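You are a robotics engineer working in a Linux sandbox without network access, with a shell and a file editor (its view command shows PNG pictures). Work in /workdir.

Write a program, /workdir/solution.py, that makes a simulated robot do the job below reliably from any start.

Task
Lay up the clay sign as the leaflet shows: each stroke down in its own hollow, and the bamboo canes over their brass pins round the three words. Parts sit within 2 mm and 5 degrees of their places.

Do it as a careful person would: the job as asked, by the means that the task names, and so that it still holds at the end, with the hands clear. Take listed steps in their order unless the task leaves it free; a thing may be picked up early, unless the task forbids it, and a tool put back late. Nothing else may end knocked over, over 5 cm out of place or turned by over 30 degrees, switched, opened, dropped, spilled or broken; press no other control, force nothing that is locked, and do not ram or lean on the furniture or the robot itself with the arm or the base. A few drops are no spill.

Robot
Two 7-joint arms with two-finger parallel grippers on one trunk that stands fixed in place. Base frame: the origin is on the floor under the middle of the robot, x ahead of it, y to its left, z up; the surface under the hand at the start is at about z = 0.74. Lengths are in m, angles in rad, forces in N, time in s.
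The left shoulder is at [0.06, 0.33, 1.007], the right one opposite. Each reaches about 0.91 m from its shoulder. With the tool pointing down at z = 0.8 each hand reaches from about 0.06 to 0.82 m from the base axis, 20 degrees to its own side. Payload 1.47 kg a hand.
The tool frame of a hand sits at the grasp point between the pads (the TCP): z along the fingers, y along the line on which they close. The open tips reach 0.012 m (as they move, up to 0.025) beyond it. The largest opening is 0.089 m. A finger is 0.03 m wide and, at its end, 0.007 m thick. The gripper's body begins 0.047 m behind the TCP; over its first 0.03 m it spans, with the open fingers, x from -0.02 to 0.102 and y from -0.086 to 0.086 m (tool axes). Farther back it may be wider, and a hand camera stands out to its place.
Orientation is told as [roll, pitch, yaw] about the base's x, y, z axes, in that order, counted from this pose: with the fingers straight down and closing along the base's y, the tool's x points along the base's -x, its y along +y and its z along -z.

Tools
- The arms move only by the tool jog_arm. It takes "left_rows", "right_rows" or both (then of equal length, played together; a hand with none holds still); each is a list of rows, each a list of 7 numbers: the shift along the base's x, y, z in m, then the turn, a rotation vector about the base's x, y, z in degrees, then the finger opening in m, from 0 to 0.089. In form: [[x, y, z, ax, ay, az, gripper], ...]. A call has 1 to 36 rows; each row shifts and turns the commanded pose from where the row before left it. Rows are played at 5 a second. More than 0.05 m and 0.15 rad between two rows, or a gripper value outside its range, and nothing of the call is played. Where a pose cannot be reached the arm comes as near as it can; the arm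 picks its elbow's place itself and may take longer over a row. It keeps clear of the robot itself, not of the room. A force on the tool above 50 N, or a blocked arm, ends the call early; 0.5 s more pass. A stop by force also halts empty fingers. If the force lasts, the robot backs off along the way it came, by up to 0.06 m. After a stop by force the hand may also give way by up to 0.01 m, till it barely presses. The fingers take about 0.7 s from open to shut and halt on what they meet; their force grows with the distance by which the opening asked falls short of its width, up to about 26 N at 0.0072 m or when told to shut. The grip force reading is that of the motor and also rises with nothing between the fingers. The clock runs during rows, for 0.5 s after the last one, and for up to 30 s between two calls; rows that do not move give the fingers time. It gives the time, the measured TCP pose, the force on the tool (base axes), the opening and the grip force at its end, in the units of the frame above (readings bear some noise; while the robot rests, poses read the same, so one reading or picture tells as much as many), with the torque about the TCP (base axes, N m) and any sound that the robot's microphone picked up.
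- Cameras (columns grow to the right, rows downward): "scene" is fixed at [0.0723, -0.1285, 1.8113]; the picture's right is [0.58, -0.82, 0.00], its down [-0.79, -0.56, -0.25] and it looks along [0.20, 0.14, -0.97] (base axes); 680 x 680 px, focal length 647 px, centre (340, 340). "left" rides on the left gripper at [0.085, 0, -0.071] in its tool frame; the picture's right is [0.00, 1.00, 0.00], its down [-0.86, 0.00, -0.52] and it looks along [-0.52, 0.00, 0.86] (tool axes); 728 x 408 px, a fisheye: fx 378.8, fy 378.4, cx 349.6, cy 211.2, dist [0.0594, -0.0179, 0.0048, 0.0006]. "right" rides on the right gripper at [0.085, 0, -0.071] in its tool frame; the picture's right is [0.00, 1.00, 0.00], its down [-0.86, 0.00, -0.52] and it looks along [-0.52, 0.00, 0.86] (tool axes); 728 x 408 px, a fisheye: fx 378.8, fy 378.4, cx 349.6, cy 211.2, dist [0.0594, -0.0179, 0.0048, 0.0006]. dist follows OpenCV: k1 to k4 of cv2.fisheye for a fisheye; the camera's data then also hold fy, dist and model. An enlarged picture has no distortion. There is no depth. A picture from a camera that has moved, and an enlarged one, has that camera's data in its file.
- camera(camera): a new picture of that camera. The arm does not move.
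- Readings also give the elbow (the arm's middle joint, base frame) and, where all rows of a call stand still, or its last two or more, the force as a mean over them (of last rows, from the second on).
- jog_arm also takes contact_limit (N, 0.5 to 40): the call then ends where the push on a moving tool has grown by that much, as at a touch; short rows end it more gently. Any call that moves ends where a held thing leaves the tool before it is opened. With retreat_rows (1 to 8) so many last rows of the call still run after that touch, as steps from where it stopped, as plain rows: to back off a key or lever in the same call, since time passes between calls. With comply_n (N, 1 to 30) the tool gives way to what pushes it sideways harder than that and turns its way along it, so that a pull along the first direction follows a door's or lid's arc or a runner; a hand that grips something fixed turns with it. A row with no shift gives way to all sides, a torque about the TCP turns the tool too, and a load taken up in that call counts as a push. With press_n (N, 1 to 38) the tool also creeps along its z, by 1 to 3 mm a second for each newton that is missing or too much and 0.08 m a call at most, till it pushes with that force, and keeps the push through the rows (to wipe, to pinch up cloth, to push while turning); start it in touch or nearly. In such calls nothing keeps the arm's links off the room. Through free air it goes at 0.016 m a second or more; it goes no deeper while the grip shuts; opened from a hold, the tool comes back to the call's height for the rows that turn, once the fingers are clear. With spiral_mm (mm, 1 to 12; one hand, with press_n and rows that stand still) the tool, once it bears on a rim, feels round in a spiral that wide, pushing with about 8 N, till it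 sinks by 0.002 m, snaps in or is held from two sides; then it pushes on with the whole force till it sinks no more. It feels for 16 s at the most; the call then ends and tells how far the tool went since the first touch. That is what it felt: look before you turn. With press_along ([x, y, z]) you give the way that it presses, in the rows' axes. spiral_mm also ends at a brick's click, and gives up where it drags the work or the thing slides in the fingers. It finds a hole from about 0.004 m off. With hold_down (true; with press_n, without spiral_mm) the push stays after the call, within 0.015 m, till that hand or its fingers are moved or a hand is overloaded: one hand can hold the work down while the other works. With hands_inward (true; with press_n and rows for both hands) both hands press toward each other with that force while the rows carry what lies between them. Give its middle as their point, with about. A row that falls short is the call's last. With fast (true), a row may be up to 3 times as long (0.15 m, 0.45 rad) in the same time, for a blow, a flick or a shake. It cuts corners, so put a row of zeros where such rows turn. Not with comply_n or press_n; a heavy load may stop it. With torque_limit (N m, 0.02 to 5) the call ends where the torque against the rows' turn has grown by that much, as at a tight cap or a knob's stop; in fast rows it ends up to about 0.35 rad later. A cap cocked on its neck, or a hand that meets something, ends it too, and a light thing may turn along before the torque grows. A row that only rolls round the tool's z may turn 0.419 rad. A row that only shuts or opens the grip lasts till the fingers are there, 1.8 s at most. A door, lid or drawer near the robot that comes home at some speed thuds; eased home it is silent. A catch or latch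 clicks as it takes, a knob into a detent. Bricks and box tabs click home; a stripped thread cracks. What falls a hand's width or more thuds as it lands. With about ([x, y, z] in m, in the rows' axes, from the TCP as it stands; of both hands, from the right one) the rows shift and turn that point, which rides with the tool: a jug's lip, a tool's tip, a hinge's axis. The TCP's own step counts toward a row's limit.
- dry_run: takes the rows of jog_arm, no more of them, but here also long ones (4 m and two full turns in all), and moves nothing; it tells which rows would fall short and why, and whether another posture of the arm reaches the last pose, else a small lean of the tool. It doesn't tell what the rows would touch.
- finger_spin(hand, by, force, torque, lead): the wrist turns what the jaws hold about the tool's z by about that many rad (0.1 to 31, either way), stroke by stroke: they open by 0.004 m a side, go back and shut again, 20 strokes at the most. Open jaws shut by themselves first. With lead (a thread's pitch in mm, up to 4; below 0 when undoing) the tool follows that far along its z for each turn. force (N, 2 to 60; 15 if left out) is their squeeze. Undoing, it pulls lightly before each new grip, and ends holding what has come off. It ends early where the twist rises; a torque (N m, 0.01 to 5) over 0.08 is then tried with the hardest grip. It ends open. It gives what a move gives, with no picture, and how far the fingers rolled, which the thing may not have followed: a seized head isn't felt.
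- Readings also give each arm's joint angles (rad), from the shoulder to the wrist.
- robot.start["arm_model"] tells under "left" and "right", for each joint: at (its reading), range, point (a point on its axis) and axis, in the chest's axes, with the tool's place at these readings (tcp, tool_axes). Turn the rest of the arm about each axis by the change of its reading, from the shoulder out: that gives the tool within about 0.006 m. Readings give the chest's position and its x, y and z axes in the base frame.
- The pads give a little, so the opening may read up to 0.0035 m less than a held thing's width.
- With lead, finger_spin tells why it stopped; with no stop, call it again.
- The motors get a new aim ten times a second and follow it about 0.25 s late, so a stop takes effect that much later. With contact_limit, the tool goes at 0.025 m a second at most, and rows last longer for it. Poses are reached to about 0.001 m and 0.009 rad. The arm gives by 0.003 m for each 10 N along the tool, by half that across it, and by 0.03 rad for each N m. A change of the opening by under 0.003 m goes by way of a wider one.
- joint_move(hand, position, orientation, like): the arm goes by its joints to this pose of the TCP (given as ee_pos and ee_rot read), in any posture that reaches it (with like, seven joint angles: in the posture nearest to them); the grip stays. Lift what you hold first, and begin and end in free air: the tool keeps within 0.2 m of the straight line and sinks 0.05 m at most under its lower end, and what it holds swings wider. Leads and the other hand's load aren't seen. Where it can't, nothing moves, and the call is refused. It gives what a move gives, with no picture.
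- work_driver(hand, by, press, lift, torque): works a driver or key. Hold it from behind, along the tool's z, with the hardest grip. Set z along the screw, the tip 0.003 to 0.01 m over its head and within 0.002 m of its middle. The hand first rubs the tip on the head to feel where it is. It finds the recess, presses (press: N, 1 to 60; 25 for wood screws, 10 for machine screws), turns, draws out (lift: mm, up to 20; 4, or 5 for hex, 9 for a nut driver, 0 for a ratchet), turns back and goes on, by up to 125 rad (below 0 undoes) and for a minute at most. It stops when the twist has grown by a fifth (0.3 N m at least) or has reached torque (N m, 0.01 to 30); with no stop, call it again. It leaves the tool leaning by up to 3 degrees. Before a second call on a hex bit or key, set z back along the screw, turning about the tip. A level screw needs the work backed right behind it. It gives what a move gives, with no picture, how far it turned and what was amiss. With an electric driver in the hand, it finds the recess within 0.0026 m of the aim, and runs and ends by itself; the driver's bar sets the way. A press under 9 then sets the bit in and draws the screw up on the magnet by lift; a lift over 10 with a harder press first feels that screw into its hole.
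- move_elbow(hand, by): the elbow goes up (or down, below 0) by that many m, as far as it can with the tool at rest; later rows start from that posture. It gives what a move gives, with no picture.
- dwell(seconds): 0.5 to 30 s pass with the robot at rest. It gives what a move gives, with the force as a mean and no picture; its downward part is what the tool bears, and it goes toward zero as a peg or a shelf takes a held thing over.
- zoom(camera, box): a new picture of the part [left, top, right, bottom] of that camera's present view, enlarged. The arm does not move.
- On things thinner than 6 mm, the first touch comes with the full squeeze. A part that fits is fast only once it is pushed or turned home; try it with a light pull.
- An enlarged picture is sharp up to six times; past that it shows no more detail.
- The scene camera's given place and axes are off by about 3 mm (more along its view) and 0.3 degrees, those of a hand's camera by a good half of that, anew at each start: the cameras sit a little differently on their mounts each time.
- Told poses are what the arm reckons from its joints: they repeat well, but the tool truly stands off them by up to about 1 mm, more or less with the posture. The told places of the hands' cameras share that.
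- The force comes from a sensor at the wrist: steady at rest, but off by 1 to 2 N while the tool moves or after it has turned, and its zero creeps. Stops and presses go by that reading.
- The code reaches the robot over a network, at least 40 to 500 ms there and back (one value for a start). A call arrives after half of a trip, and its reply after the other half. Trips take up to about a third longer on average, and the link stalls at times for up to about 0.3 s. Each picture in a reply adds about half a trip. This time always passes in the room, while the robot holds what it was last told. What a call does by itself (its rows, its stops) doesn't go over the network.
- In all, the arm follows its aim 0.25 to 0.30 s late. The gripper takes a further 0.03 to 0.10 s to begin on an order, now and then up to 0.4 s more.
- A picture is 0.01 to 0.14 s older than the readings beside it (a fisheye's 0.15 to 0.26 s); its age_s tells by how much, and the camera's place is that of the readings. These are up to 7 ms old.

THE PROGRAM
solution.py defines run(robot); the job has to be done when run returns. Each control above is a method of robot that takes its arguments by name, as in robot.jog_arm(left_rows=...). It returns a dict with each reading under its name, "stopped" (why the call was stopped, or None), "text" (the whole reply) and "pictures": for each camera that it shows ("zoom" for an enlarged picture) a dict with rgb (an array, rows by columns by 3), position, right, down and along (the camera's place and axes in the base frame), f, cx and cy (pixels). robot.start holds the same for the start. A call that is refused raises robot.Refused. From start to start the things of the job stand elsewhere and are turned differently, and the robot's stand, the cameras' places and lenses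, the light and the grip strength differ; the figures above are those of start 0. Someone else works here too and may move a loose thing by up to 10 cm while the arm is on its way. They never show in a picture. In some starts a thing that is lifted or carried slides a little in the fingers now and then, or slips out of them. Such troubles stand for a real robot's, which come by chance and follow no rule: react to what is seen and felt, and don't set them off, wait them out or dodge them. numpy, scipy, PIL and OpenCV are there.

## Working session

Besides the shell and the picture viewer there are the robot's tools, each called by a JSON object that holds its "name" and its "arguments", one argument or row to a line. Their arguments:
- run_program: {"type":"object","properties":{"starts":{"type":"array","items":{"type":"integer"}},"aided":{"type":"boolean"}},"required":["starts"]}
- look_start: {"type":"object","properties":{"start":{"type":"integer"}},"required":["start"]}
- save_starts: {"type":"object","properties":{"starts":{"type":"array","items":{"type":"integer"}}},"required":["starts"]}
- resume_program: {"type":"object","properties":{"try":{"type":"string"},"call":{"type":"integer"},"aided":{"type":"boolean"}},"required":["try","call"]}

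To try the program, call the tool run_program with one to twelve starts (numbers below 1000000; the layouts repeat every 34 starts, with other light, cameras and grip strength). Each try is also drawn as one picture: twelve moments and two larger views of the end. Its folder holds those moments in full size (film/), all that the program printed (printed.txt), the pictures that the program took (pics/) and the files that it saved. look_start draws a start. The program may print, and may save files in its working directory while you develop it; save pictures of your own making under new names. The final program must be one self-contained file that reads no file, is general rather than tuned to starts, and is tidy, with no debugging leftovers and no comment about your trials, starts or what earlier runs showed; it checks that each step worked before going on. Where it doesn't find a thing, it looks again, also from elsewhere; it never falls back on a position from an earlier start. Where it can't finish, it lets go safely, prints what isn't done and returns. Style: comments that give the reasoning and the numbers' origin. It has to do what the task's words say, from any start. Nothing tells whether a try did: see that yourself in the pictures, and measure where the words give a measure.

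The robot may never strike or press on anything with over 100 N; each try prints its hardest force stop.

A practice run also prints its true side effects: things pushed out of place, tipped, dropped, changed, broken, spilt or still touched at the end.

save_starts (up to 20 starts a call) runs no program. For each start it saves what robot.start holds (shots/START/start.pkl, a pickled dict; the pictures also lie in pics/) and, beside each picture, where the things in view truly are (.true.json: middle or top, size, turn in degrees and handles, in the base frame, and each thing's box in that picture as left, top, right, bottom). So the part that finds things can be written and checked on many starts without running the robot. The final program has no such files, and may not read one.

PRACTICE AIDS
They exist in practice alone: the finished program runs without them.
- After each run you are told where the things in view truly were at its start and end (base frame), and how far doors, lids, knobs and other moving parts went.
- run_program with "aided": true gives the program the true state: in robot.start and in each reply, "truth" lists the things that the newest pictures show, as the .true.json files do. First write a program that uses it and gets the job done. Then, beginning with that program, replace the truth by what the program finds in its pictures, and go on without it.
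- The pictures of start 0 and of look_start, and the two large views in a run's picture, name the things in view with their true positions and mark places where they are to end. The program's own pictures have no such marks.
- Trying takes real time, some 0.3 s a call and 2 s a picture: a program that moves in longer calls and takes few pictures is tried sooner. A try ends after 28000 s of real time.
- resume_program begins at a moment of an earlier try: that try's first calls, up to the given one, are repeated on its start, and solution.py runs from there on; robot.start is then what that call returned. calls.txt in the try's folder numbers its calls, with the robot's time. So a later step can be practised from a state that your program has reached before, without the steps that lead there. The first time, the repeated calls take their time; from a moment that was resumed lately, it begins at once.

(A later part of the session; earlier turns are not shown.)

{"name": "run_program", "arguments": {
  "starts": [407571,544473,66632,741772,285667,812840,452288,538169,385963,925892,719085,886504]
}}

```text
start 407571: the program ran to its end; ended at 755 s after 437 calls; force stops 0; side effects: none; picture: runs/030_start407571/film.png
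truly, at the start (base frame, m): three-square sign middle [0.475, 0.16, 0.756], turned -90.0 degrees; long straight green stroke middle [0.38, 0.508, 0.753], turned 138.0 degrees; angled green stroke middle [0.487, 0.561, 0.751], turned -25.0 degrees; short straight green stroke middle [0.358, 0.338, 0.753], turned 62.0 degrees; hooked blue stroke middle [0.339, -0.24, 0.753], turned 150.0 degrees; angled blue stroke middle [0.463, 0.448, 0.753], turned 170.0 degrees; short blue stroke middle [0.491, -0.144, 0.753], turned -154.0 degrees; curved blue stroke middle [0.565, 0.501, 0.753], turned 136.0 degrees; drop red stroke middle [0.284, 0.082, 0.753], turned -173.0 degrees; short red stroke middle [0.253, 0.436, 0.753], turned -61.0 degrees; long curved red stroke middle [0.431, -0.229, 0.753], turned -103.0 degrees; curved red stroke middle [0.308, -0.073, 0.753], turned 27.0 degrees; short bamboo cane middle [0.357, 0.42, 0.753], turned -159.0 degrees; short bamboo cane middle [0.36, 0.16, 0.753], turned -90.0 degrees; short bamboo cane middle [0.36, 0.015, 0.753], turned -90.0 degrees; short bamboo cane middle [0.215, -0.157, 0.746], turned 89.0 degrees
truly, at the end (base frame, m): three-square sign middle [0.476, 0.16, 0.756], turned -90.0 degrees; long straight green stroke middle [0.486, 0.286, 0.76], turned 90.0 degrees; angled green stroke middle [0.464, 0.293, 0.76], turned -89.0 degrees; short straight green stroke middle [0.464, 0.251, 0.76], turned 90.0 degrees; hooked blue stroke middle [0.476, 0.165, 0.76], turned -90.0 degrees; angled blue stroke middle [0.475, 0.186, 0.76], turned -90.0 degrees; short blue stroke middle [0.499, 0.134, 0.76], turned -89.0 degrees; curved blue stroke middle [0.462, 0.131, 0.76], turned -91.0 degrees; drop red stroke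 middle [0.487, 0.063, 0.76], turned -90.0 degrees; short red stroke middle [0.497, 0.004, 0.761], turned -90.0 degrees; long curved red stroke middle [0.478, 0.052, 0.76], turned -90.0 degrees; curved red stroke middle [0.454, 0.008, 0.76], turned -89.0 degrees; short bamboo cane middle [0.476, 0.349, 0.76], turned -180.0 degrees; short bamboo cane middle [0.477, 0.223, 0.76], turned 0.0 degrees; short bamboo cane middle [0.476, 0.097, 0.76], turned 0.0 degrees; short bamboo cane middle [0.477, -0.029, 0.761], turned -180.0 degrees
long cane: stopped in row 3 (right hand): the held thing left the tool; the commanded pose is now the measured one; looking again
The sign is laid up.

start 544473: the program ran to its end; ended at 699 s after 375 calls; force stops 0; side effects: none; picture: runs/030_start544473/film.png
truly, at the start (base frame, m): three-square sign middle [0.525, 0.16, 0.756], turned -90.0 degrees; long straight green stroke middle [0.646, 0.42, 0.75], turned 48.0 degrees; angled green stroke middle [0.561, 0.501, 0.753], turned -3.0 degrees; short straight green stroke middle [0.353, 0.432, 0.753], turned 163.0 degrees; hooked blue stroke middle [0.419, -0.16, 0.753], turned 74.0 degrees; angled blue stroke middle [0.304, 0.518, 0.753], turned 171.0 degrees; short blue stroke middle [0.561, -0.202, 0.753], turned -102.0 degrees; curved blue stroke middle [0.687, 0.505, 0.747], turned -81.0 degrees; drop red stroke middle [0.327, -0.15, 0.753], turned -155.0 degrees; short red stroke middle [0.294, 0.434, 0.753], turned -109.0 degrees; long curved red stroke middle [0.502, -0.117, 0.753], turned -176.0 degrees; curved red stroke middle [0.486, -0.235, 0.754], turned 88.0 degrees; short bamboo cane middle [0.41, 0.563, 0.753], turned -33.0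 degrees; short bamboo cane middle [0.41, 0.16, 0.753], turned -90.0 degrees; short bamboo cane middle [0.406, -0.027, 0.753], turned -108.0 degrees; short bamboo cane middle [0.324, -0.232, 0.754], turned 69.0 degrees
truly, at the end (base frame, m): three-square sign middle [0.525, 0.159, 0.756], turned -90.0 degrees; long straight green stroke middle [0.535, 0.286, 0.76], turned -90.0 degrees; angled green stroke middle [0.513, 0.293, 0.76], turned -90.0 degrees; short straight green stroke middle [0.513, 0.25, 0.76], turned 90.0 degrees; hooked blue stroke middle [0.524, 0.164, 0.76], turned -90.0 degrees; angled blue stroke middle [0.523, 0.185, 0.76], turned -91.0 degrees; short blue stroke middle [0.546, 0.133, 0.761], turned -90.0 degrees; curved blue stroke middle [0.511, 0.13, 0.761], turned -90.0 degrees; drop red stroke middle [0.535, 0.062, 0.761], turned -89.0 degrees; short red stroke middle [0.544, 0.002, 0.761], turned -90.0 degrees; long curved red stroke middle [0.526, 0.051, 0.761], turned -91.0 degrees; curved red stroke middle [0.501, 0.007, 0.761], turned -90.0 degrees; short bamboo cane middle [0.525, -0.03, 0.761], turned 179.0 degrees; short bamboo cane middle [0.526, 0.349, 0.76], turned 0.0 degrees; short bamboo cane middle [0.526, 0.223, 0.76], turned 0.0 degrees; short bamboo cane middle [0.524, 0.097, 0.761], turned 0.0 degrees
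long red stroke: it slipped out of the fingers; looking again
The sign is laid up.

start 66632: the program ran to its end; ended at 844 s after 445 calls; force stops 0; side effects: none; picture: runs/030_start66632/film.png
truly, at the start (base frame, m): three-square sign middle [0.475, 0.11, 0.756], turned -90.0 degrees; long straight green stroke middle [0.627, 0.397, 0.747], turned -73.0 degrees; angled green stroke middle [0.605, 0.47, 0.751], turned -147.0 degrees; short straight green stroke middle [0.328, 0.415, 0.753], turned -106.0 degrees; hooked blue stroke middle [0.36, -0.165, 0.753], turned -93.0 degrees; angled blue stroke middle [0.404, 0.505, 0.753], turned -8.0 degrees; short blue stroke middle [0.394, -0.314, 0.747], turned -99.0 degrees; curved blue stroke middle [0.547, 0.39, 0.753], turned 133.0 degrees; drop red stroke middle [0.256, -0.215, 0.753], turned -31.0 degrees; short red stroke middle [0.249, 0.504, 0.753], turned 16.0 degrees; long curved red stroke middle [0.53, -0.168, 0.753], turned -124.0 degrees; curved red stroke middle [0.342, -0.315, 0.748], turned 30.0 degrees; short bamboo cane middle [0.36, 0.255, 0.753], turned -90.0 degrees; short bamboo cane middle [0.36, 0.11, 0.753], turned -90.0 degrees; short bamboo cane middle [0.288, -0.166, 0.753], turned 91.0 degrees; short bamboo cane middle [0.436, -0.245, 0.753], turned -166.0 degrees
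truly, at the end (base frame, m): three-square sign middle [0.478, 0.11, 0.756], turned -90.0 degrees; long straight green stroke middle [0.487, 0.237, 0.76], turned -89.0 degrees; angled green stroke middle [0.465, 0.244, 0.76], turned -89.0 degrees; short straight green stroke middle [0.465, 0.201, 0.76], turned -90.0 degrees; hooked blue stroke middle [0.478, 0.115, 0.76], turned -90.0 degrees; angled blue stroke middle [0.475, 0.136, 0.76], turned -89.0 degrees; short blue stroke middle [0.5, 0.085, 0.76], turned -89.0 degrees; curved blue stroke middle [0.464, 0.082, 0.76], turned -89.0 degrees; drop red stroke middle [0.488, 0.014, 0.76], turned -90.0 degrees; short red stroke middle [0.498, -0.046, 0.761], turned -90.0 degrees; long curved red stroke middle [0.48, 0.003, 0.76], turned -90.0 degrees; curved red stroke middle [0.456, -0.041, 0.76], turned -90.0 degrees; short bamboo cane middle [0.477, 0.3, 0.76], turned -179.0 degrees; short bamboo cane middle [0.478, 0.173, 0.76], turned 0.0 degrees; short bamboo cane middle [0.479, 0.047, 0.76], turned -180.0 degrees; short bamboo cane middle [0.479, -0.078, 0.761], turned -180.0 degrees
long cane: it doesn't seem to lie right; looking again
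The sign is laid up.

start 741772: the program ran to its end; ended at 756 s after 421 calls; force stops 0; side effects: none; picture: runs/030_start741772/film.png
truly, at the start (base frame, m): three-square sign middle [0.475, 0.16, 0.756], turned -90.0 degrees; long straight green stroke middle [0.421, 0.459, 0.753], turned 46.0 degrees; angled green stroke middle [0.656, 0.545, 0.747], turned -34.0 degrees; short straight green stroke middle [0.368, 0.554, 0.753], turned 9.0 degrees; hooked blue stroke middle [0.352, -0.237, 0.753], turned 24.0 degrees; angled blue stroke middle [0.337, 0.481, 0.753], turned -107.0 degrees; short blue stroke middle [0.335, -0.096, 0.753], turned 58.0 degrees; curved blue stroke middle [0.487, 0.49, 0.753], turned -87.0 degrees; drop red stroke middle [0.515, -0.079, 0.753], turned 1.0 degrees; short red stroke middle [0.257, 0.469, 0.753], turned -10.0 degrees; long curved red stroke middle [0.435, -0.133, 0.753], turned -8.0 degrees; curved red stroke middle [0.423, -0.231, 0.753], turned -79.0 degrees; short bamboo cane middle [0.231, 0.247, 0.752], turned 107.0 degrees; short bamboo cane middle [0.36, 0.16, 0.753], turned -90.0 degrees; short bamboo cane middle [0.36, 0.015, 0.753], turned -90.0 degrees; short bamboo cane middle [0.256, -0.215, 0.753], turned -125.0 degrees
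truly, at the end (base frame, m): three-square sign middle [0.478, 0.159, 0.756], turned -90.0 degrees; long straight green stroke middle [0.487, 0.285, 0.76], turned -89.0 degrees; angled green stroke middle [0.465, 0.292, 0.76], turned -90.0 degrees; short straight green stroke middle [0.465, 0.25, 0.76], turned -90.0 degrees; hooked blue stroke middle [0.477, 0.164, 0.76], turned -90.0 degrees; angled blue stroke middle [0.476, 0.185, 0.76], turned -90.0 degrees; short blue stroke middle [0.5, 0.133, 0.76], turned -90.0 degrees; curved blue stroke middle [0.464, 0.13, 0.76], turned -90.0 degrees; drop red stroke middle [0.488, 0.062, 0.76], turned -90.0 degrees; short red stroke middle [0.498, 0.003, 0.76], turned -89.0 degrees; long curved red stroke middle [0.48, 0.051, 0.76], turned -90.0 degrees; curved red stroke middle [0.456, 0.007, 0.76], turned -89.0 degrees; short bamboo cane middle [0.478, 0.096, 0.76], turned 0.0 degrees; short bamboo cane middle [0.477, 0.348, 0.76], turned 0.0 degrees; short bamboo cane middle [0.478, 0.222, 0.76], turned 0.0 degrees; short bamboo cane middle [0.479, -0.03, 0.76], turned 0.0 degrees
short cane: it doesn't seem to lie right; looking again
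The sign is laid up.

start 285667: the program ran to its end; ended at 672 s after 442 calls; force stops 0; side effects: none; picture: runs/030_start285667/film.png
truly, at the start (base frame, m): three-square sign middle [0.475, 0.11, 0.756], turned -90.0 degrees; long straight green stroke middle [0.482, 0.361, 0.753], turned -95.0 degrees; angled green stroke middle [0.359, 0.372, 0.753], turned -83.0 degrees; short straight green stroke middle [0.704, 0.458, 0.747], turned -21.0 degrees; hooked blue stroke middle [0.361, -0.213, 0.753], turned -69.0 degrees; angled blue stroke middle [0.49, 0.445, 0.753], turned 25.0 degrees; short blue stroke middle [0.351, -0.132, 0.753], turned 140.0 degrees; curved blue stroke middle [0.586, 0.382, 0.751], turned 84.0 degrees; drop red stroke middle [0.356, -0.268, 0.753], turned -18.0 degrees; short red stroke middle [0.236, 0.315, 0.753], turned -131.0 degrees; long curved red stroke middle [0.468, -0.288, 0.753], turned 112.0 degrees; curved red stroke middle [0.237, -0.216, 0.753], turned 36.0 degrees; short bamboo cane middle [0.36, 0.255, 0.753], turned -90.0 degrees; short bamboo cane middle [0.36, 0.11, 0.753], turned -90.0 degrees; short bamboo cane middle [0.36, -0.035, 0.753], turned -90.0 degrees; short bamboo cane middle [0.264, -0.303, 0.752], turned -35.0 degrees
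truly, at the end (base frame, m): three-square sign middle [0.477, 0.11, 0.756], turned -90.0 degrees; long straight green stroke middle [0.486, 0.236, 0.76], turned -90.0 degrees; angled green stroke middle [0.465, 0.242, 0.76], turned -90.0 degrees; short straight green stroke middle [0.464, 0.2, 0.76], turned -90.0 degrees; hooked blue stroke middle [0.475, 0.114, 0.76], turned -89.0 degrees; angled blue stroke middle [0.475, 0.135, 0.76], turned -90.0 degrees; short blue stroke middle [0.499, 0.084, 0.76], turned -89.0 degrees; curved blue stroke middle [0.462, 0.081, 0.76], turned -90.0 degrees; drop red stroke middle [0.487, 0.012, 0.761], turned -90.0 degrees; short red stroke middle [0.497, -0.046, 0.761], turned -90.0 degrees; long curved red stroke middle [0.479, 0.002, 0.761], turned -90.0 degrees; curved red stroke middle [0.454, -0.041, 0.761], turned -89.0 degrees; short bamboo cane middle [0.476, 0.299, 0.76], turned -179.0 degrees; short bamboo cane middle [0.477, 0.172, 0.76], turned 0.0 degrees; short bamboo cane middle [0.478, 0.046, 0.761], turned 0.0 degrees; short bamboo cane middle [0.478, -0.079, 0.761], turned -179.0 degrees
short cane: it isn't where it was; looking again
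The sign is laid up.

start 812840: the program ran to its end; ended at 708 s after 416 calls; force stops 1, the hardest at 50 N; side effects: none; picture: runs/030_start812840/film.png
truly, at the start (base frame, m): three-square sign middle [0.525, 0.11, 0.756], turned -90.0 degrees; long straight green stroke middle [0.497, 0.518, 0.751], turned 58.0 degrees; angled green stroke middle [0.394, 0.372, 0.753], turned 75.0 degrees; short straight green stroke middle [0.55, 0.348, 0.753], turned -64.0 degrees; hooked blue stroke middle [0.316, -0.151, 0.753], turned 158.0 degrees; angled blue stroke middle [0.388, 0.521, 0.749], turned 111.0 degrees; short blue stroke middle [0.493, -0.129, 0.753], turned -7.0 degrees; curved blue stroke middle [0.575, 0.453, 0.753], turned -79.0 degrees; drop red stroke middle [0.314, -0.259, 0.753], turned 107.0 degrees; short red stroke middle [0.286, 0.478, 0.753], turned 85.0 degrees; long curved red stroke middle [0.58, -0.169, 0.753], turned -125.0 degrees; curved red stroke middle [0.399, -0.32, 0.747], turned 139.0 degrees; short bamboo cane middle [0.627, 0.408, 0.753], turned -5.0 degrees; short bamboo cane middle [0.41, 0.11, 0.753], turned -90.0 degrees; short bamboo cane middle [0.409, -0.101, 0.753], turned -91.0 degrees; short bamboo cane middle [0.456, -0.253, 0.753], turned 101.0 degrees
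truly, at the end (base frame, m): three-square sign middle [0.526, 0.11, 0.756], turned -90.0 degrees; long straight green stroke middle [0.535, 0.237, 0.76], turned 90.0 degrees; angled green stroke middle [0.514, 0.243, 0.76], turned -90.0 degrees; short straight green stroke middle [0.513, 0.201, 0.76], turned -90.0 degrees; hooked blue stroke middle [0.524, 0.115, 0.76], turned -90.0 degrees; angled blue stroke middle [0.524, 0.136, 0.76], turned -90.0 degrees; short blue stroke middle [0.547, 0.084, 0.76], turned -90.0 degrees; curved blue stroke middle [0.511, 0.082, 0.76], turned -90.0 degrees; drop red stroke middle [0.535, 0.014, 0.761], turned -90.0 degrees; short red stroke middle [0.544, -0.047, 0.761], turned -89.0 degrees; long curved red stroke middle [0.527, 0.003, 0.761], turned -90.0 degrees; curved red stroke middle [0.502, -0.041, 0.761], turned -90.0 degrees; short bamboo cane middle [0.525, 0.299, 0.76], turned 0.0 degrees; short bamboo cane middle [0.526, 0.174, 0.76], turned 0.0 degrees; short bamboo cane middle [0.525, 0.047, 0.76], turned 0.0 degrees; short bamboo cane middle [0.525, -0.078, 0.761], turned 0.0 degrees
hooked blue stroke: stopped in row 12 (left hand): the held thing left the tool; the commanded pose is now the measured one; looking again
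long cane: it slipped out of the fingers; looking again
The sign is laid up.

start 452288: the program ran to its end; ended at 687 s after 403 calls; force stops 0; side effects: none; picture: runs/030_start452288/film.png
truly, at the start (base frame, m): three-square sign middle [0.475, 0.16, 0.756], turned -90.0 degrees; long straight green stroke middle [0.584, 0.485, 0.751], turned 155.0 degrees; angled green stroke middle [0.248, 0.56, 0.753], turned 78.0 degrees; short straight green stroke middle [0.539, 0.453, 0.753], turned 174.0 degrees; hooked blue stroke middle [0.372, -0.095, 0.753], turned -72.0 degrees; angled blue stroke middle [0.479, 0.561, 0.753], turned -23.0 degrees; short blue stroke middle [0.477, -0.211, 0.753], turned 99.0 degrees; curved blue stroke middle [0.561, 0.558, 0.753], turned 121.0 degrees; drop red stroke middle [0.433, -0.253, 0.747], turned 111.0 degrees; short red stroke middle [0.422, 0.484, 0.753], turned -34.0 degrees; long curved red stroke middle [0.53, -0.119, 0.754], turned -125.0 degrees; curved red stroke middle [0.408, -0.199, 0.754], turned 21.0 degrees; short bamboo cane middle [0.278, 0.443, 0.753], turned -151.0 degrees; short bamboo cane middle [0.423, 0.418, 0.753], turned -163.0 degrees; short bamboo cane middle [0.357, 0.049, 0.753], turned -71.0 degrees; short bamboo cane middle [0.27, -0.231, 0.753], turned 37.0 degrees
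truly, at the end (base frame, m): three-square sign middle [0.477, 0.16, 0.756], turned -90.0 degrees; long straight green stroke middle [0.486, 0.286, 0.76], turned -89.0 degrees; angled green stroke middle [0.464, 0.293, 0.76], turned -90.0 degrees; short straight green stroke middle [0.464, 0.251, 0.76], turned 91.0 degrees; hooked blue stroke middle [0.475, 0.165, 0.761], turned -89.0 degrees; angled blue stroke middle [0.474, 0.186, 0.76], turned -90.0 degrees; short blue stroke middle [0.499, 0.134, 0.761], turned -90.0 degrees; curved blue stroke middle [0.463, 0.131, 0.761], turned -90.0 degrees; drop red stroke middle [0.487, 0.063, 0.761], turned -90.0 degrees; short red stroke middle [0.496, 0.004, 0.761], turned -90.0 degrees; long curved red stroke middle [0.479, 0.052, 0.761], turned -90.0 degrees; curved red stroke middle [0.454, 0.008, 0.761], turned -90.0 degrees; short bamboo cane middle [0.477, -0.029, 0.761], turned -180.0 degrees; short bamboo cane middle [0.476, 0.349, 0.76], turned -180.0 degrees; short bamboo cane middle [0.476, 0.223, 0.76], turned 0.0 degrees; short bamboo cane middle [0.477, 0.096, 0.761], turned 0.0 degrees
curved blue stroke: stopped in row 14 (left hand): the held thing left the tool; the commanded pose is now the measured one; looking again
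The sign is laid up.

start 538169: the program ran to its end; ended at 851 s after 452 calls; force stops 0; side effects: none; picture: runs/030_start538169/film.png
truly, at the start (base frame, m): three-square sign middle [0.475, 0.11, 0.756], turned -90.0 degrees; long straight green stroke middle [0.583, 0.462, 0.751], turned -144.0 degrees; angled green stroke middle [0.433, 0.414, 0.753], turned -75.0 degrees; short straight green stroke middle [0.523, 0.485, 0.753], turned 160.0 degrees; hooked blue stroke middle [0.249, -0.151, 0.753], turned 153.0 degrees; angled blue stroke middle [0.348, 0.416, 0.753], turned 75.0 degrees; short blue stroke middle [0.262, -0.289, 0.753], turned 10.0 degrees; curved blue stroke middle [0.358, 0.347, 0.753], turned -168.0 degrees; drop red stroke middle [0.519, -0.308, 0.747], turned -123.0 degrees; short red stroke middle [0.266, 0.449, 0.753], turned 90.0 degrees; long curved red stroke middle [0.53, -0.169, 0.753], turned -125.0 degrees; curved red stroke middle [0.38, -0.196, 0.753], turned 148.0 degrees; short bamboo cane middle [0.36, 0.255, 0.753], turned -90.0 degrees; short bamboo cane middle [0.358, 0.13, 0.753], turned -97.0 degrees; short bamboo cane middle [0.422, -0.309, 0.751], turned 38.0 degrees; short bamboo cane middle [0.349, -0.083, 0.753], turned -82.0 degrees
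truly, at the end (base frame, m): three-square sign middle [0.476, 0.11, 0.756], turned -90.0 degrees; long straight green stroke middle [0.486, 0.236, 0.76], turned -90.0 degrees; angled green stroke middle [0.464, 0.244, 0.76], turned -90.0 degrees; short straight green stroke middle [0.464, 0.201, 0.76], turned 90.0 degrees; hooked blue stroke middle [0.476, 0.115, 0.76], turned -89.0 degrees; angled blue stroke middle [0.475, 0.135, 0.76], turned -91.0 degrees; short blue stroke middle [0.499, 0.084, 0.76], turned -89.0 degrees; curved blue stroke middle [0.463, 0.081, 0.76], turned -90.0 degrees; drop red stroke middle [0.487, 0.014, 0.76], turned -90.0 degrees; short red stroke middle [0.497, -0.047, 0.761], turned -90.0 degrees; long curved red stroke middle [0.479, 0.002, 0.76], turned -90.0 degrees; curved red stroke middle [0.454, -0.041, 0.761], turned -90.0 degrees; short bamboo cane middle [0.476, 0.299, 0.76], turned -180.0 degrees; short bamboo cane middle [0.477, 0.173, 0.76], turned 180.0 degrees; short bamboo cane middle [0.478, -0.079, 0.761], turned 180.0 degrees; short bamboo cane middle [0.477, 0.047, 0.76], turned 0.0 degrees
short red stroke: stopped in row 7 (left hand): the held thing left the tool; the commanded pose is now the measured one; looking again
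short cane: stopped in row 11 (left hand): the held thing left the tool; the commanded pose is now the measured one; looking again
short cane: it isn't where it was; looking again
The sign is laid up.

start 385963: the program ran to its end; ended at 818 s after 465 calls; force stops 0; side effects: none; picture: runs/030_start385963/film.png
truly, at the start (base frame, m): three-square sign middle [0.575, 0.11, 0.756], turned -90.0 degrees; long straight green stroke middle [0.556, 0.485, 0.753], turned -81.0 degrees; angled green stroke middle [0.538, 0.369, 0.753], turned 47.0 degrees; short straight green stroke middle [0.624, 0.417, 0.753], turned 95.0 degrees; hooked blue stroke middle [0.426, -0.298, 0.747], turned -80.0 degrees; angled blue stroke middle [0.393, 0.476, 0.753], turned -97.0 degrees; short blue stroke middle [0.402, -0.193, 0.754], turned 48.0 degrees; curved blue stroke middle [0.741, 0.39, 0.747], turned 66.0 degrees; drop red stroke middle [0.491, -0.216, 0.754], turned 95.0 degrees; short red stroke middle [0.389, 0.411, 0.753], turned -6.0 degrees; long curved red stroke middle [0.63, -0.169, 0.754], turned -124.0 degrees; curved red stroke middle [0.611, -0.307, 0.748], turned 35.0 degrees; short bamboo cane middle [0.321, 0.24, 0.746], turned 93.0 degrees; short bamboo cane middle [0.473, 0.269, 0.753], turned -96.0 degrees; short bamboo cane middle [0.46, -0.035, 0.754], turned -90.0 degrees; short bamboo cane middle [0.381, -0.146, 0.754], turned 176.0 degrees
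truly, at the end (base frame, m): three-square sign middle [0.575, 0.109, 0.756], turned -90.0 degrees; long straight green stroke middle [0.584, 0.235, 0.76], turned -90.0 degrees; angled green stroke middle [0.563, 0.242, 0.76], turned -90.0 degrees; short straight green stroke middle [0.562, 0.201, 0.76], turned 90.0 degrees; hooked blue stroke middle [0.573, 0.114, 0.76], turned -90.0 degrees; angled blue stroke middle [0.572, 0.135, 0.76], turned -90.0 degrees; short blue stroke middle [0.597, 0.083, 0.761], turned -90.0 degrees; curved blue stroke middle [0.56, 0.08, 0.761], turned -91.0 degrees; drop red stroke middle [0.585, 0.012, 0.761], turned -89.0 degrees; short red stroke middle [0.593, -0.048, 0.761], turned -90.0 degrees; long curved red stroke middle [0.576, 0.001, 0.761], turned -90.0 degrees; curved red stroke middle [0.551, -0.043, 0.761], turned -91.0 degrees; short bamboo cane middle [0.574, -0.08, 0.761], turned 0.0 degrees; short bamboo cane middle [0.575, 0.298, 0.76], turned 0.0 degrees; short bamboo cane middle [0.575, 0.172, 0.76], turned 0.0 degrees; short bamboo cane middle [0.574, 0.046, 0.761], turned 180.0 degrees
angled green stroke: the fingers missed it; looking again
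short cane: it slipped out of the fingers; looking again
The sign is laid up.

start 925892: the program ran to its end; ended at 703 s after 450 calls; force stops 0; side effects: none; picture: runs/030_start925892/film.png
truly, at the start (base frame, m): three-square sign middle [0.575, 0.11, 0.756], turned -90.0 degrees; long straight green stroke middle [0.379, 0.437, 0.753], turned 82.0 degrees; angled green stroke middle [0.481, 0.368, 0.753], turned 162.0 degrees; short straight green stroke middle [0.457, 0.259, 0.753], turned 153.0 degrees; hooked blue stroke middle [0.516, -0.215, 0.754], turned 170.0 degrees; angled blue stroke middle [0.383, 0.506, 0.753], turned 162.0 degrees; short blue stroke middle [0.582, -0.26, 0.754], turned -162.0 degrees; curved blue stroke middle [0.638, 0.424, 0.753], turned 131.0 degrees; drop red stroke middle [0.376, -0.258, 0.754], turned -56.0 degrees; short red stroke middle [0.49, 0.498, 0.753], turned -79.0 degrees; long curved red stroke middle [0.63, -0.169, 0.754], turned -125.0 degrees; curved red stroke middle [0.49, -0.323, 0.747], turned 83.0 degrees; short bamboo cane middle [0.316, 0.146, 0.746], turned -91.0 degrees; short bamboo cane middle [0.46, 0.11, 0.753], turned -90.0 degrees; short bamboo cane middle [0.317, -0.021, 0.746], turned -92.0 degrees; short bamboo cane middle [0.343, -0.156, 0.754], turned -113.0 degrees
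truly, at the end (base frame, m): three-square sign middle [0.576, 0.11, 0.756], turned -90.0 degrees; long straight green stroke middle [0.585, 0.236, 0.76], turned 90.0 degrees; angled green stroke middle [0.564, 0.242, 0.76], turned -90.0 degrees; short straight green stroke middle [0.563, 0.201, 0.76], turned 90.0 degrees; hooked blue stroke middle [0.575, 0.115, 0.76], turned -90.0 degrees; angled blue stroke middle [0.574, 0.136, 0.76], turned -90.0 degrees; short blue stroke middle [0.598, 0.084, 0.76], turned -89.0 degrees; curved blue stroke middle [0.562, 0.081, 0.76], turned -91.0 degrees; drop red stroke middle [0.586, 0.013, 0.76], turned -90.0 degrees; short red stroke middle [0.595, -0.047, 0.76], turned -90.0 degrees; long curved red stroke middle [0.578, 0.002, 0.76], turned -90.0 degrees; curved red stroke middle [0.553, -0.042, 0.76], turned -90.0 degrees; short bamboo cane middle [0.576, 0.173, 0.76], turned -180.0 degrees; short bamboo cane middle [0.576, 0.299, 0.76], turned 1.0 degrees; short bamboo cane middle [0.576, 0.047, 0.76], turned -180.0 degrees; short bamboo cane middle [0.576, -0.079, 0.76], turned -180.0 degrees
short blue stroke: it doesn't seem to lie right; looking again
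short cane: it slipped out of the fingers; looking again
The sign is laid up.

start 719085: the program ran to its end; ended at 2269 s after 1163 calls; force stops 0; side effects: none; picture: runs/030_start719085/film.png
truly, at the start (base frame, m): three-square sign middle [0.475, 0.11, 0.756], turned -90.0 degrees; long straight green stroke middle [0.551, 0.5, 0.753], turned -102.0 degrees; angled green stroke middle [0.628, 0.416, 0.747], turned 35.0 degrees; short straight green stroke middle [0.478, 0.399, 0.753], turned -93.0 degrees; hooked blue stroke middle [0.459, -0.272, 0.753], turned -20.0 degrees; angled blue stroke middle [0.264, 0.467, 0.753], turned 82.0 degrees; short blue stroke middle [0.301, -0.123, 0.753], turned 160.0 degrees; curved blue stroke middle [0.412, 0.491, 0.753], turned -80.0 degrees; drop red stroke middle [0.236, -0.277, 0.753], turned 174.0 degrees; short red stroke middle [0.416, 0.371, 0.753], turned 161.0 degrees; long curved red stroke middle [0.53, -0.169, 0.753], turned -125.0 degrees; curved red stroke middle [0.356, 0.019, 0.753], turned 100.0 degrees; short bamboo cane middle [0.36, 0.255, 0.753], turned -90.0 degrees; short bamboo cane middle [0.36, 0.11, 0.753], turned -90.0 degrees; short bamboo cane middle [0.356, -0.128, 0.753], turned -88.0 degrees; short bamboo cane middle [0.294, -0.208, 0.753], turned -90.0 degrees
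truly, at the end (base frame, m): three-square sign middle [0.476, 0.109, 0.755], turned -90.0 degrees; long straight green stroke middle [0.486, 0.236, 0.76], turned -90.0 degrees; angled green stroke middle [0.465, 0.242, 0.76], turned -90.0 degrees; short straight green stroke middle [0.464, 0.201, 0.76], turned -90.0 degrees; hooked blue stroke middle [0.475, 0.115, 0.76], turned -90.0 degrees; angled blue stroke middle [0.474, 0.136, 0.76], turned -90.0 degrees; short blue stroke middle [0.498, 0.084, 0.76], turned -90.0 degrees; curved blue stroke middle [0.462, 0.081, 0.76], turned -89.0 degrees; drop red stroke middle [0.487, 0.013, 0.76], turned -90.0 degrees; short red stroke middle [0.496, -0.047, 0.76], turned -90.0 degrees; long curved red stroke middle [0.478, 0.002, 0.76], turned -90.0 degrees; curved red stroke middle [0.454, -0.042, 0.76], turned -90.0 degrees; short bamboo cane middle [0.476, 0.299, 0.76], turned -180.0 degrees; short bamboo cane middle [0.476, 0.173, 0.76], turned 0.0 degrees; short bamboo cane middle [0.476, 0.047, 0.76], turned 0.0 degrees; short bamboo cane middle [0.477, -0.079, 0.76], turned 0.0 degrees
short blue stroke: it isn't where it was; looking again
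long cane: it slipped out of the fingers; looking again
long cane: something is in the fingers' way; looking again
long cane: something is in the fingers' way; looking again
long cane: something is in the fingers' way; looking again
long cane: something is in the fingers' way; looking again
long cane: something is in the fingers' way; looking again
long cane: something is in the fingers' way; looking again
long cane: something is in the fingers' way; looking again
long cane: something is in the fingers' way; looking again
long cane: something is in the fingers' way; looking again
long cane: something is in the fingers' way; looking again
long cane: something is in the fingers' way; looking again
long cane: something is in the fingers' way; looking again
long cane: something is in the fingers' way; looking again
long cane: something is in the fingers' way; looking again
long cane: something is in the fingers' way; looking again
long cane: something is in the fingers' way; looking again
long cane: something is in the fingers' way; looking again
long cane: something is in the fingers' way; looking again
long cane: something is in the fingers' way; looking again
long cane: something is in the fingers' way; looking again
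long cane: something is in the fingers' way; looking again
long cane: something is in the fingers' way; looking again
long cane: something is in the fingers' way; looking again
long cane: something is in the fingers' way; looking again
long cane: something is in the fingers' way; looking again
long cane: something is in the fingers' way; looking again
long cane: something is in the fingers' way; looking again
long cane: something is in the fingers' way; looking again
long cane: something is in the fingers' way; looking again
long cane: something is in the fingers' way; looking again
long cane: something is in the fingers' way; looking again
long cane: something is in the fingers' way; looking again
long cane: something is in the fingers' way; looking again
long cane: something is in the fingers' way; looking again
long cane: something is in the fingers' way; looking again
long cane: something is in the fingers' way; looking again
long cane: something is in the fingers' way; looking again
long cane: something is in the fingers' way; looking again
long cane: something is in the fingers' way; looking again
Not in place: long cane

start 886504: the program ran to its end; ended at 696 s after 427 calls; force stops 0; side effects: none; picture: runs/030_start886504/film.png
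truly, at the start (base frame, m): three-square sign middle [0.525, 0.16, 0.756], turned -90.0 degrees; long straight green stroke middle [0.622, 0.421, 0.753], turned 98.0 degrees; angled green stroke middle [0.515, 0.474, 0.753], turned 172.0 degrees; short straight green stroke middle [0.788, 0.444, 0.747], turned 108.0 degrees; hooked blue stroke middle [0.46, -0.148, 0.753], turned 114.0 degrees; angled blue stroke middle [0.416, 0.543, 0.753], turned 91.0 degrees; short blue stroke middle [0.423, -0.255, 0.745], turned -173.0 degrees; curved blue stroke middle [0.605, 0.484, 0.753], turned 53.0 degrees; drop red stroke middle [0.507, -0.239, 0.753], turned -172.0 degrees; short red stroke middle [0.315, 0.448, 0.753], turned 31.0 degrees; long curved red stroke middle [0.58, -0.119, 0.753], turned -124.0 degrees; curved red stroke middle [0.299, -0.258, 0.75], turned 143.0 degrees; short bamboo cane middle [0.362, 0.44, 0.753], turned -93.0 degrees; short bamboo cane middle [0.41, 0.16, 0.753], turned -90.0 degrees; short bamboo cane middle [0.41, 0.015, 0.753], turned -90.0 degrees; short bamboo cane middle [0.35, -0.225, 0.753], turned 92.0 degrees
truly, at the end (base frame, m): three-square sign middle [0.525, 0.16, 0.756], turned -90.0 degrees; long straight green stroke middle [0.535, 0.286, 0.76], turned 90.0 degrees; angled green stroke middle [0.514, 0.292, 0.76], turned -90.0 degrees; short straight green stroke middle [0.513, 0.251, 0.76], turned -89.0 degrees; hooked blue stroke middle [0.525, 0.165, 0.76], turned -90.0 degrees; angled blue stroke middle [0.523, 0.185, 0.76], turned -91.0 degrees; short blue stroke middle [0.547, 0.133, 0.76], turned -90.0 degrees; curved blue stroke middle [0.511, 0.131, 0.76], turned -91.0 degrees; drop red stroke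 middle [0.535, 0.063, 0.76], turned -90.0 degrees; short red stroke middle [0.545, 0.003, 0.761], turned -90.0 degrees; long curved red stroke middle [0.527, 0.051, 0.761], turned -90.0 degrees; curved red stroke middle [0.501, 0.008, 0.761], turned -91.0 degrees; short bamboo cane middle [0.525, 0.349, 0.76], turned -180.0 degrees; short bamboo cane middle [0.525, 0.223, 0.76], turned 0.0 degrees; short bamboo cane middle [0.525, 0.097, 0.76], turned 180.0 degrees; short bamboo cane middle [0.525, -0.03, 0.761], turned 180.0 degrees
The sign is laid up.
```

```bash
cd /workdir; ls runs | tail -15; ls runs/030_start719085 | head; cat runs/030_start719085/printed.txt | uniq -c | head -40; ls runs/030_start719085/pics | wc -l; cat w/pl.py
```

```text
026_start902458
028_start902458
029_start902458
030_start285667
030_start385963
030_start407571
030_start452288
030_start538169
030_start544473
030_start66632
030_start719085
030_start741772
030_start812840
030_start886504
030_start925892
calls.txt
film
film.png
pics
printed.txt
solution.py
      1 short blue stroke: it isn't where it was; looking again
      1 long cane: it slipped out of the fingers; looking again
     39 long cane: something is in the fingers' way; looking again
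      1 Not in place: long cane
750
"""pl.py run from to: timeline of an unlogged try; pl.py run show n n n: montage"""
from vk import *
d=folder(sys.argv[1]);F=sorted(x for x in glob.glob(d+'/pics/*.json') if 'true' not in x and '/000_' not in x)
C=[l.split() for l in open(d+'/calls.txt') if l[0].isdigit()];seq=[];gap=''
for a,c in zip([[0,0]]+C,C):
    if c[3] in('zoom','camera'): seq.append((c[0],c[1],gap));gap=''
    else: gap+=c[3][0]
if sys.argv[2]=='show':
    n=[int(x) for x in sys.argv[5:]];z=int(sys.argv[4])
    mont([cv2.resize(cv2.imread(F[i][:-4]+'png')[:,:,::-1],None,fx=z/728,fy=z/728,interpolation=cv2.INTER_AREA) for i in n],int(sys.argv[3]),labels=[str(i) for i in n])
else:
  print(len(F),len(seq))
  for i,(f,s) in enumerate(zip(F,seq)):
    if int(sys.argv[2])<=i<=int(sys.argv[3]): print(i,f'c{s[0]}',s[2],os.path.basename(f)[4],*np.int32(np.array(json.load(open(f))['position'])*1000),end=' | ')
```

View /workdir/runs/030_start719085/film.png

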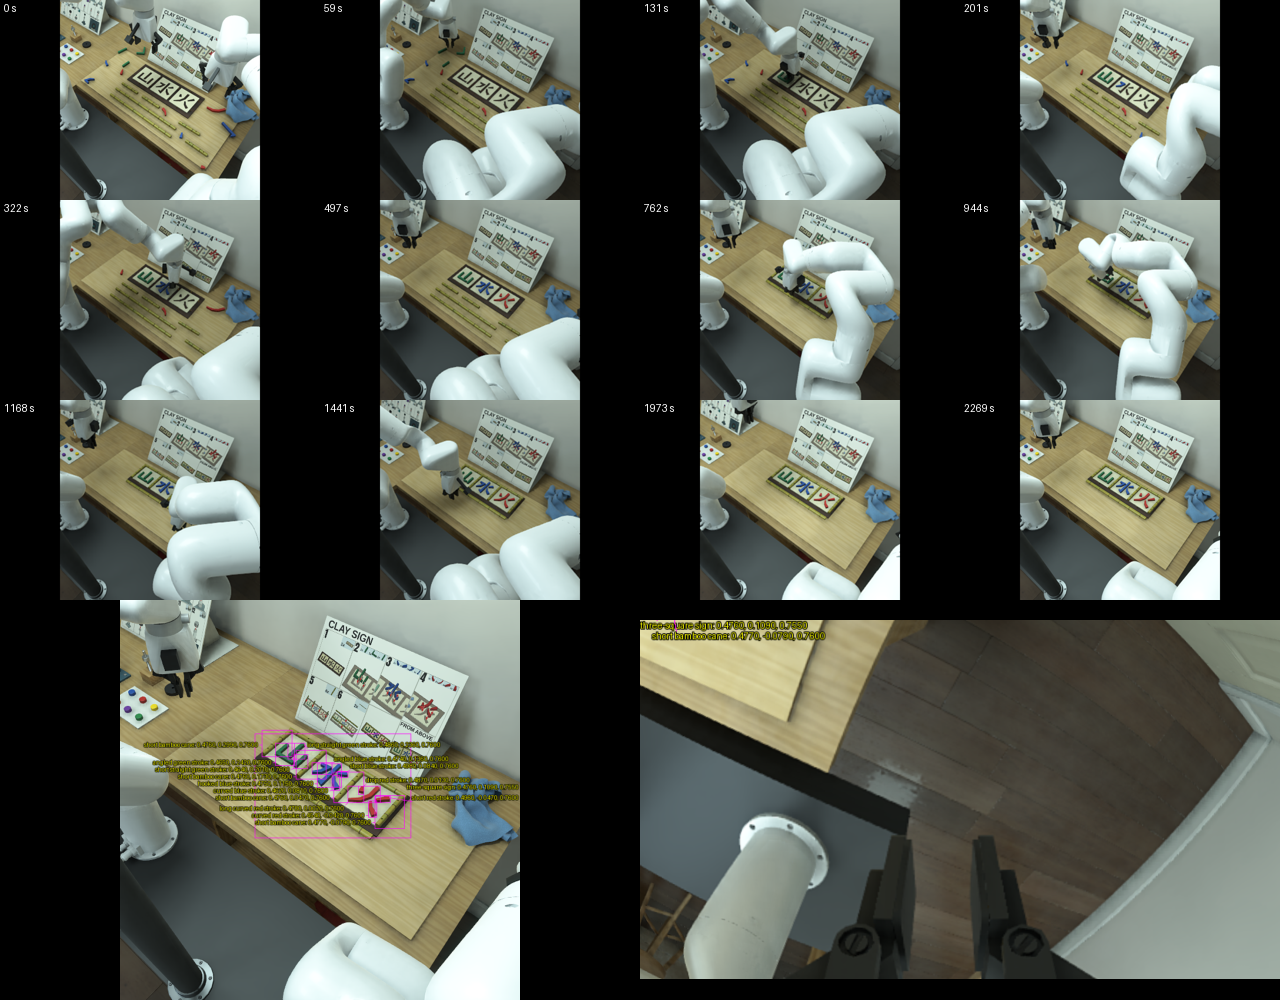

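```bash
cd /workdir/w; export OMP_NUM_THREADS=1 OPENBLAS_NUM_THREADS=1; awk '$2+0>700 && $2+0<860' ../runs/030_start719085/calls.txt | cut -c1-70 | head -5; python pl.py 030.719085 215 275
```

```text
406 701.0 s jog_arm
407 701.2 s zoom
408 703.3 s jog_arm
409 703.5 s zoom
410 708.6 s jog_arm
372 372
215 c715 j z 443 -8 880 | 216 c718 jj z 307 62 889 | 217 c720 j z 387 92 889 | 218 c725 jjjj r 387 -148 1192 | 219 c726  z 387 -148 1192 | 220 c730 jmj z 408 268 910 | 221 c732 j z 335 298 878 | 222 c735 jj z 308 10 889 | 223 c737 j z 389 38 890 | 224 c740 jj r 388 -201 1192 | 225 c742 j z 388 -201 1192 | 226 c749 jjjjjj z 257 181 875 | 227 c750  z 331 213 876 | 228 c753 jj z 308 43 890 | 229 c755 j z 388 74 889 | 230 c757 j r 387 -165 1190 | 231 c759 j z 387 -165 1190 | 232 c764 jjjj z 404 269 907 | 233 c765  z 331 298 877 | 234 c767 j z 308 9 889 | 235 c769 j z 388 39 890 | 236 c771 j z 307 -25 890 | 237 c773 j z 387 5 889 | 238 c778 jjjj r 390 -198 1192 | 239 c779  z 390 -198 1192 | 240 c781 j z 408 270 908 | 241 c782  z 333 299 876 | 242 c785 jj z 309 78 889 | 243 c787 j z 388 108 890 | 244 c792 jjmj l 233 23 1191 | 245 c794 j z 233 23 1191 | 246 c799 jjjj z 422 -115 918 | 247 c800  z 483 -145 867 | 248 c805 jjmj z 306 141 888 | 249 c807 j z 387 111 888 | 250 c811 jmj l 576 109 1031 | 251 c813 j z 576 109 1031 | 252 c819 jjjjj l 449 110 1191 | 253 c821 j z 449 110 1191 | 254 c822  z 275 130 887 | 255 c827 jjmj z 353 162 885 | 256 c829 j z 469 192 888 | 257 c832 jj z 386 162 889 | 258 c834 j l 387 402 1190 | 259 c839 jjjj z 387 402 1190 | 260 c840  z 314 88 893 | 261 c842 j z 394 58 889 | 262 c844 j z 306 228 889 | 263 c849 jjmj z 388 198 888 | 264 c851 j l 386 437 1189 | 265 c857 jjjjj z 386 437 1189 | 266 c859 j z 257 145 875 | 267 c860  z 330 176 875 | 268 c865 jjmj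 z 308 -25 890 | 269 c867 j z 388 4 890 | 270 c871 jmj z 308 147 890 | 271 c873 j z 387 176 889 | 272 c879 jjjjj l 388 248 1191 | 273 c881 j l 449 108 1190 | 274 c882  z 449 108 1190 | 275 c884 j z 279 131 885 | 
```

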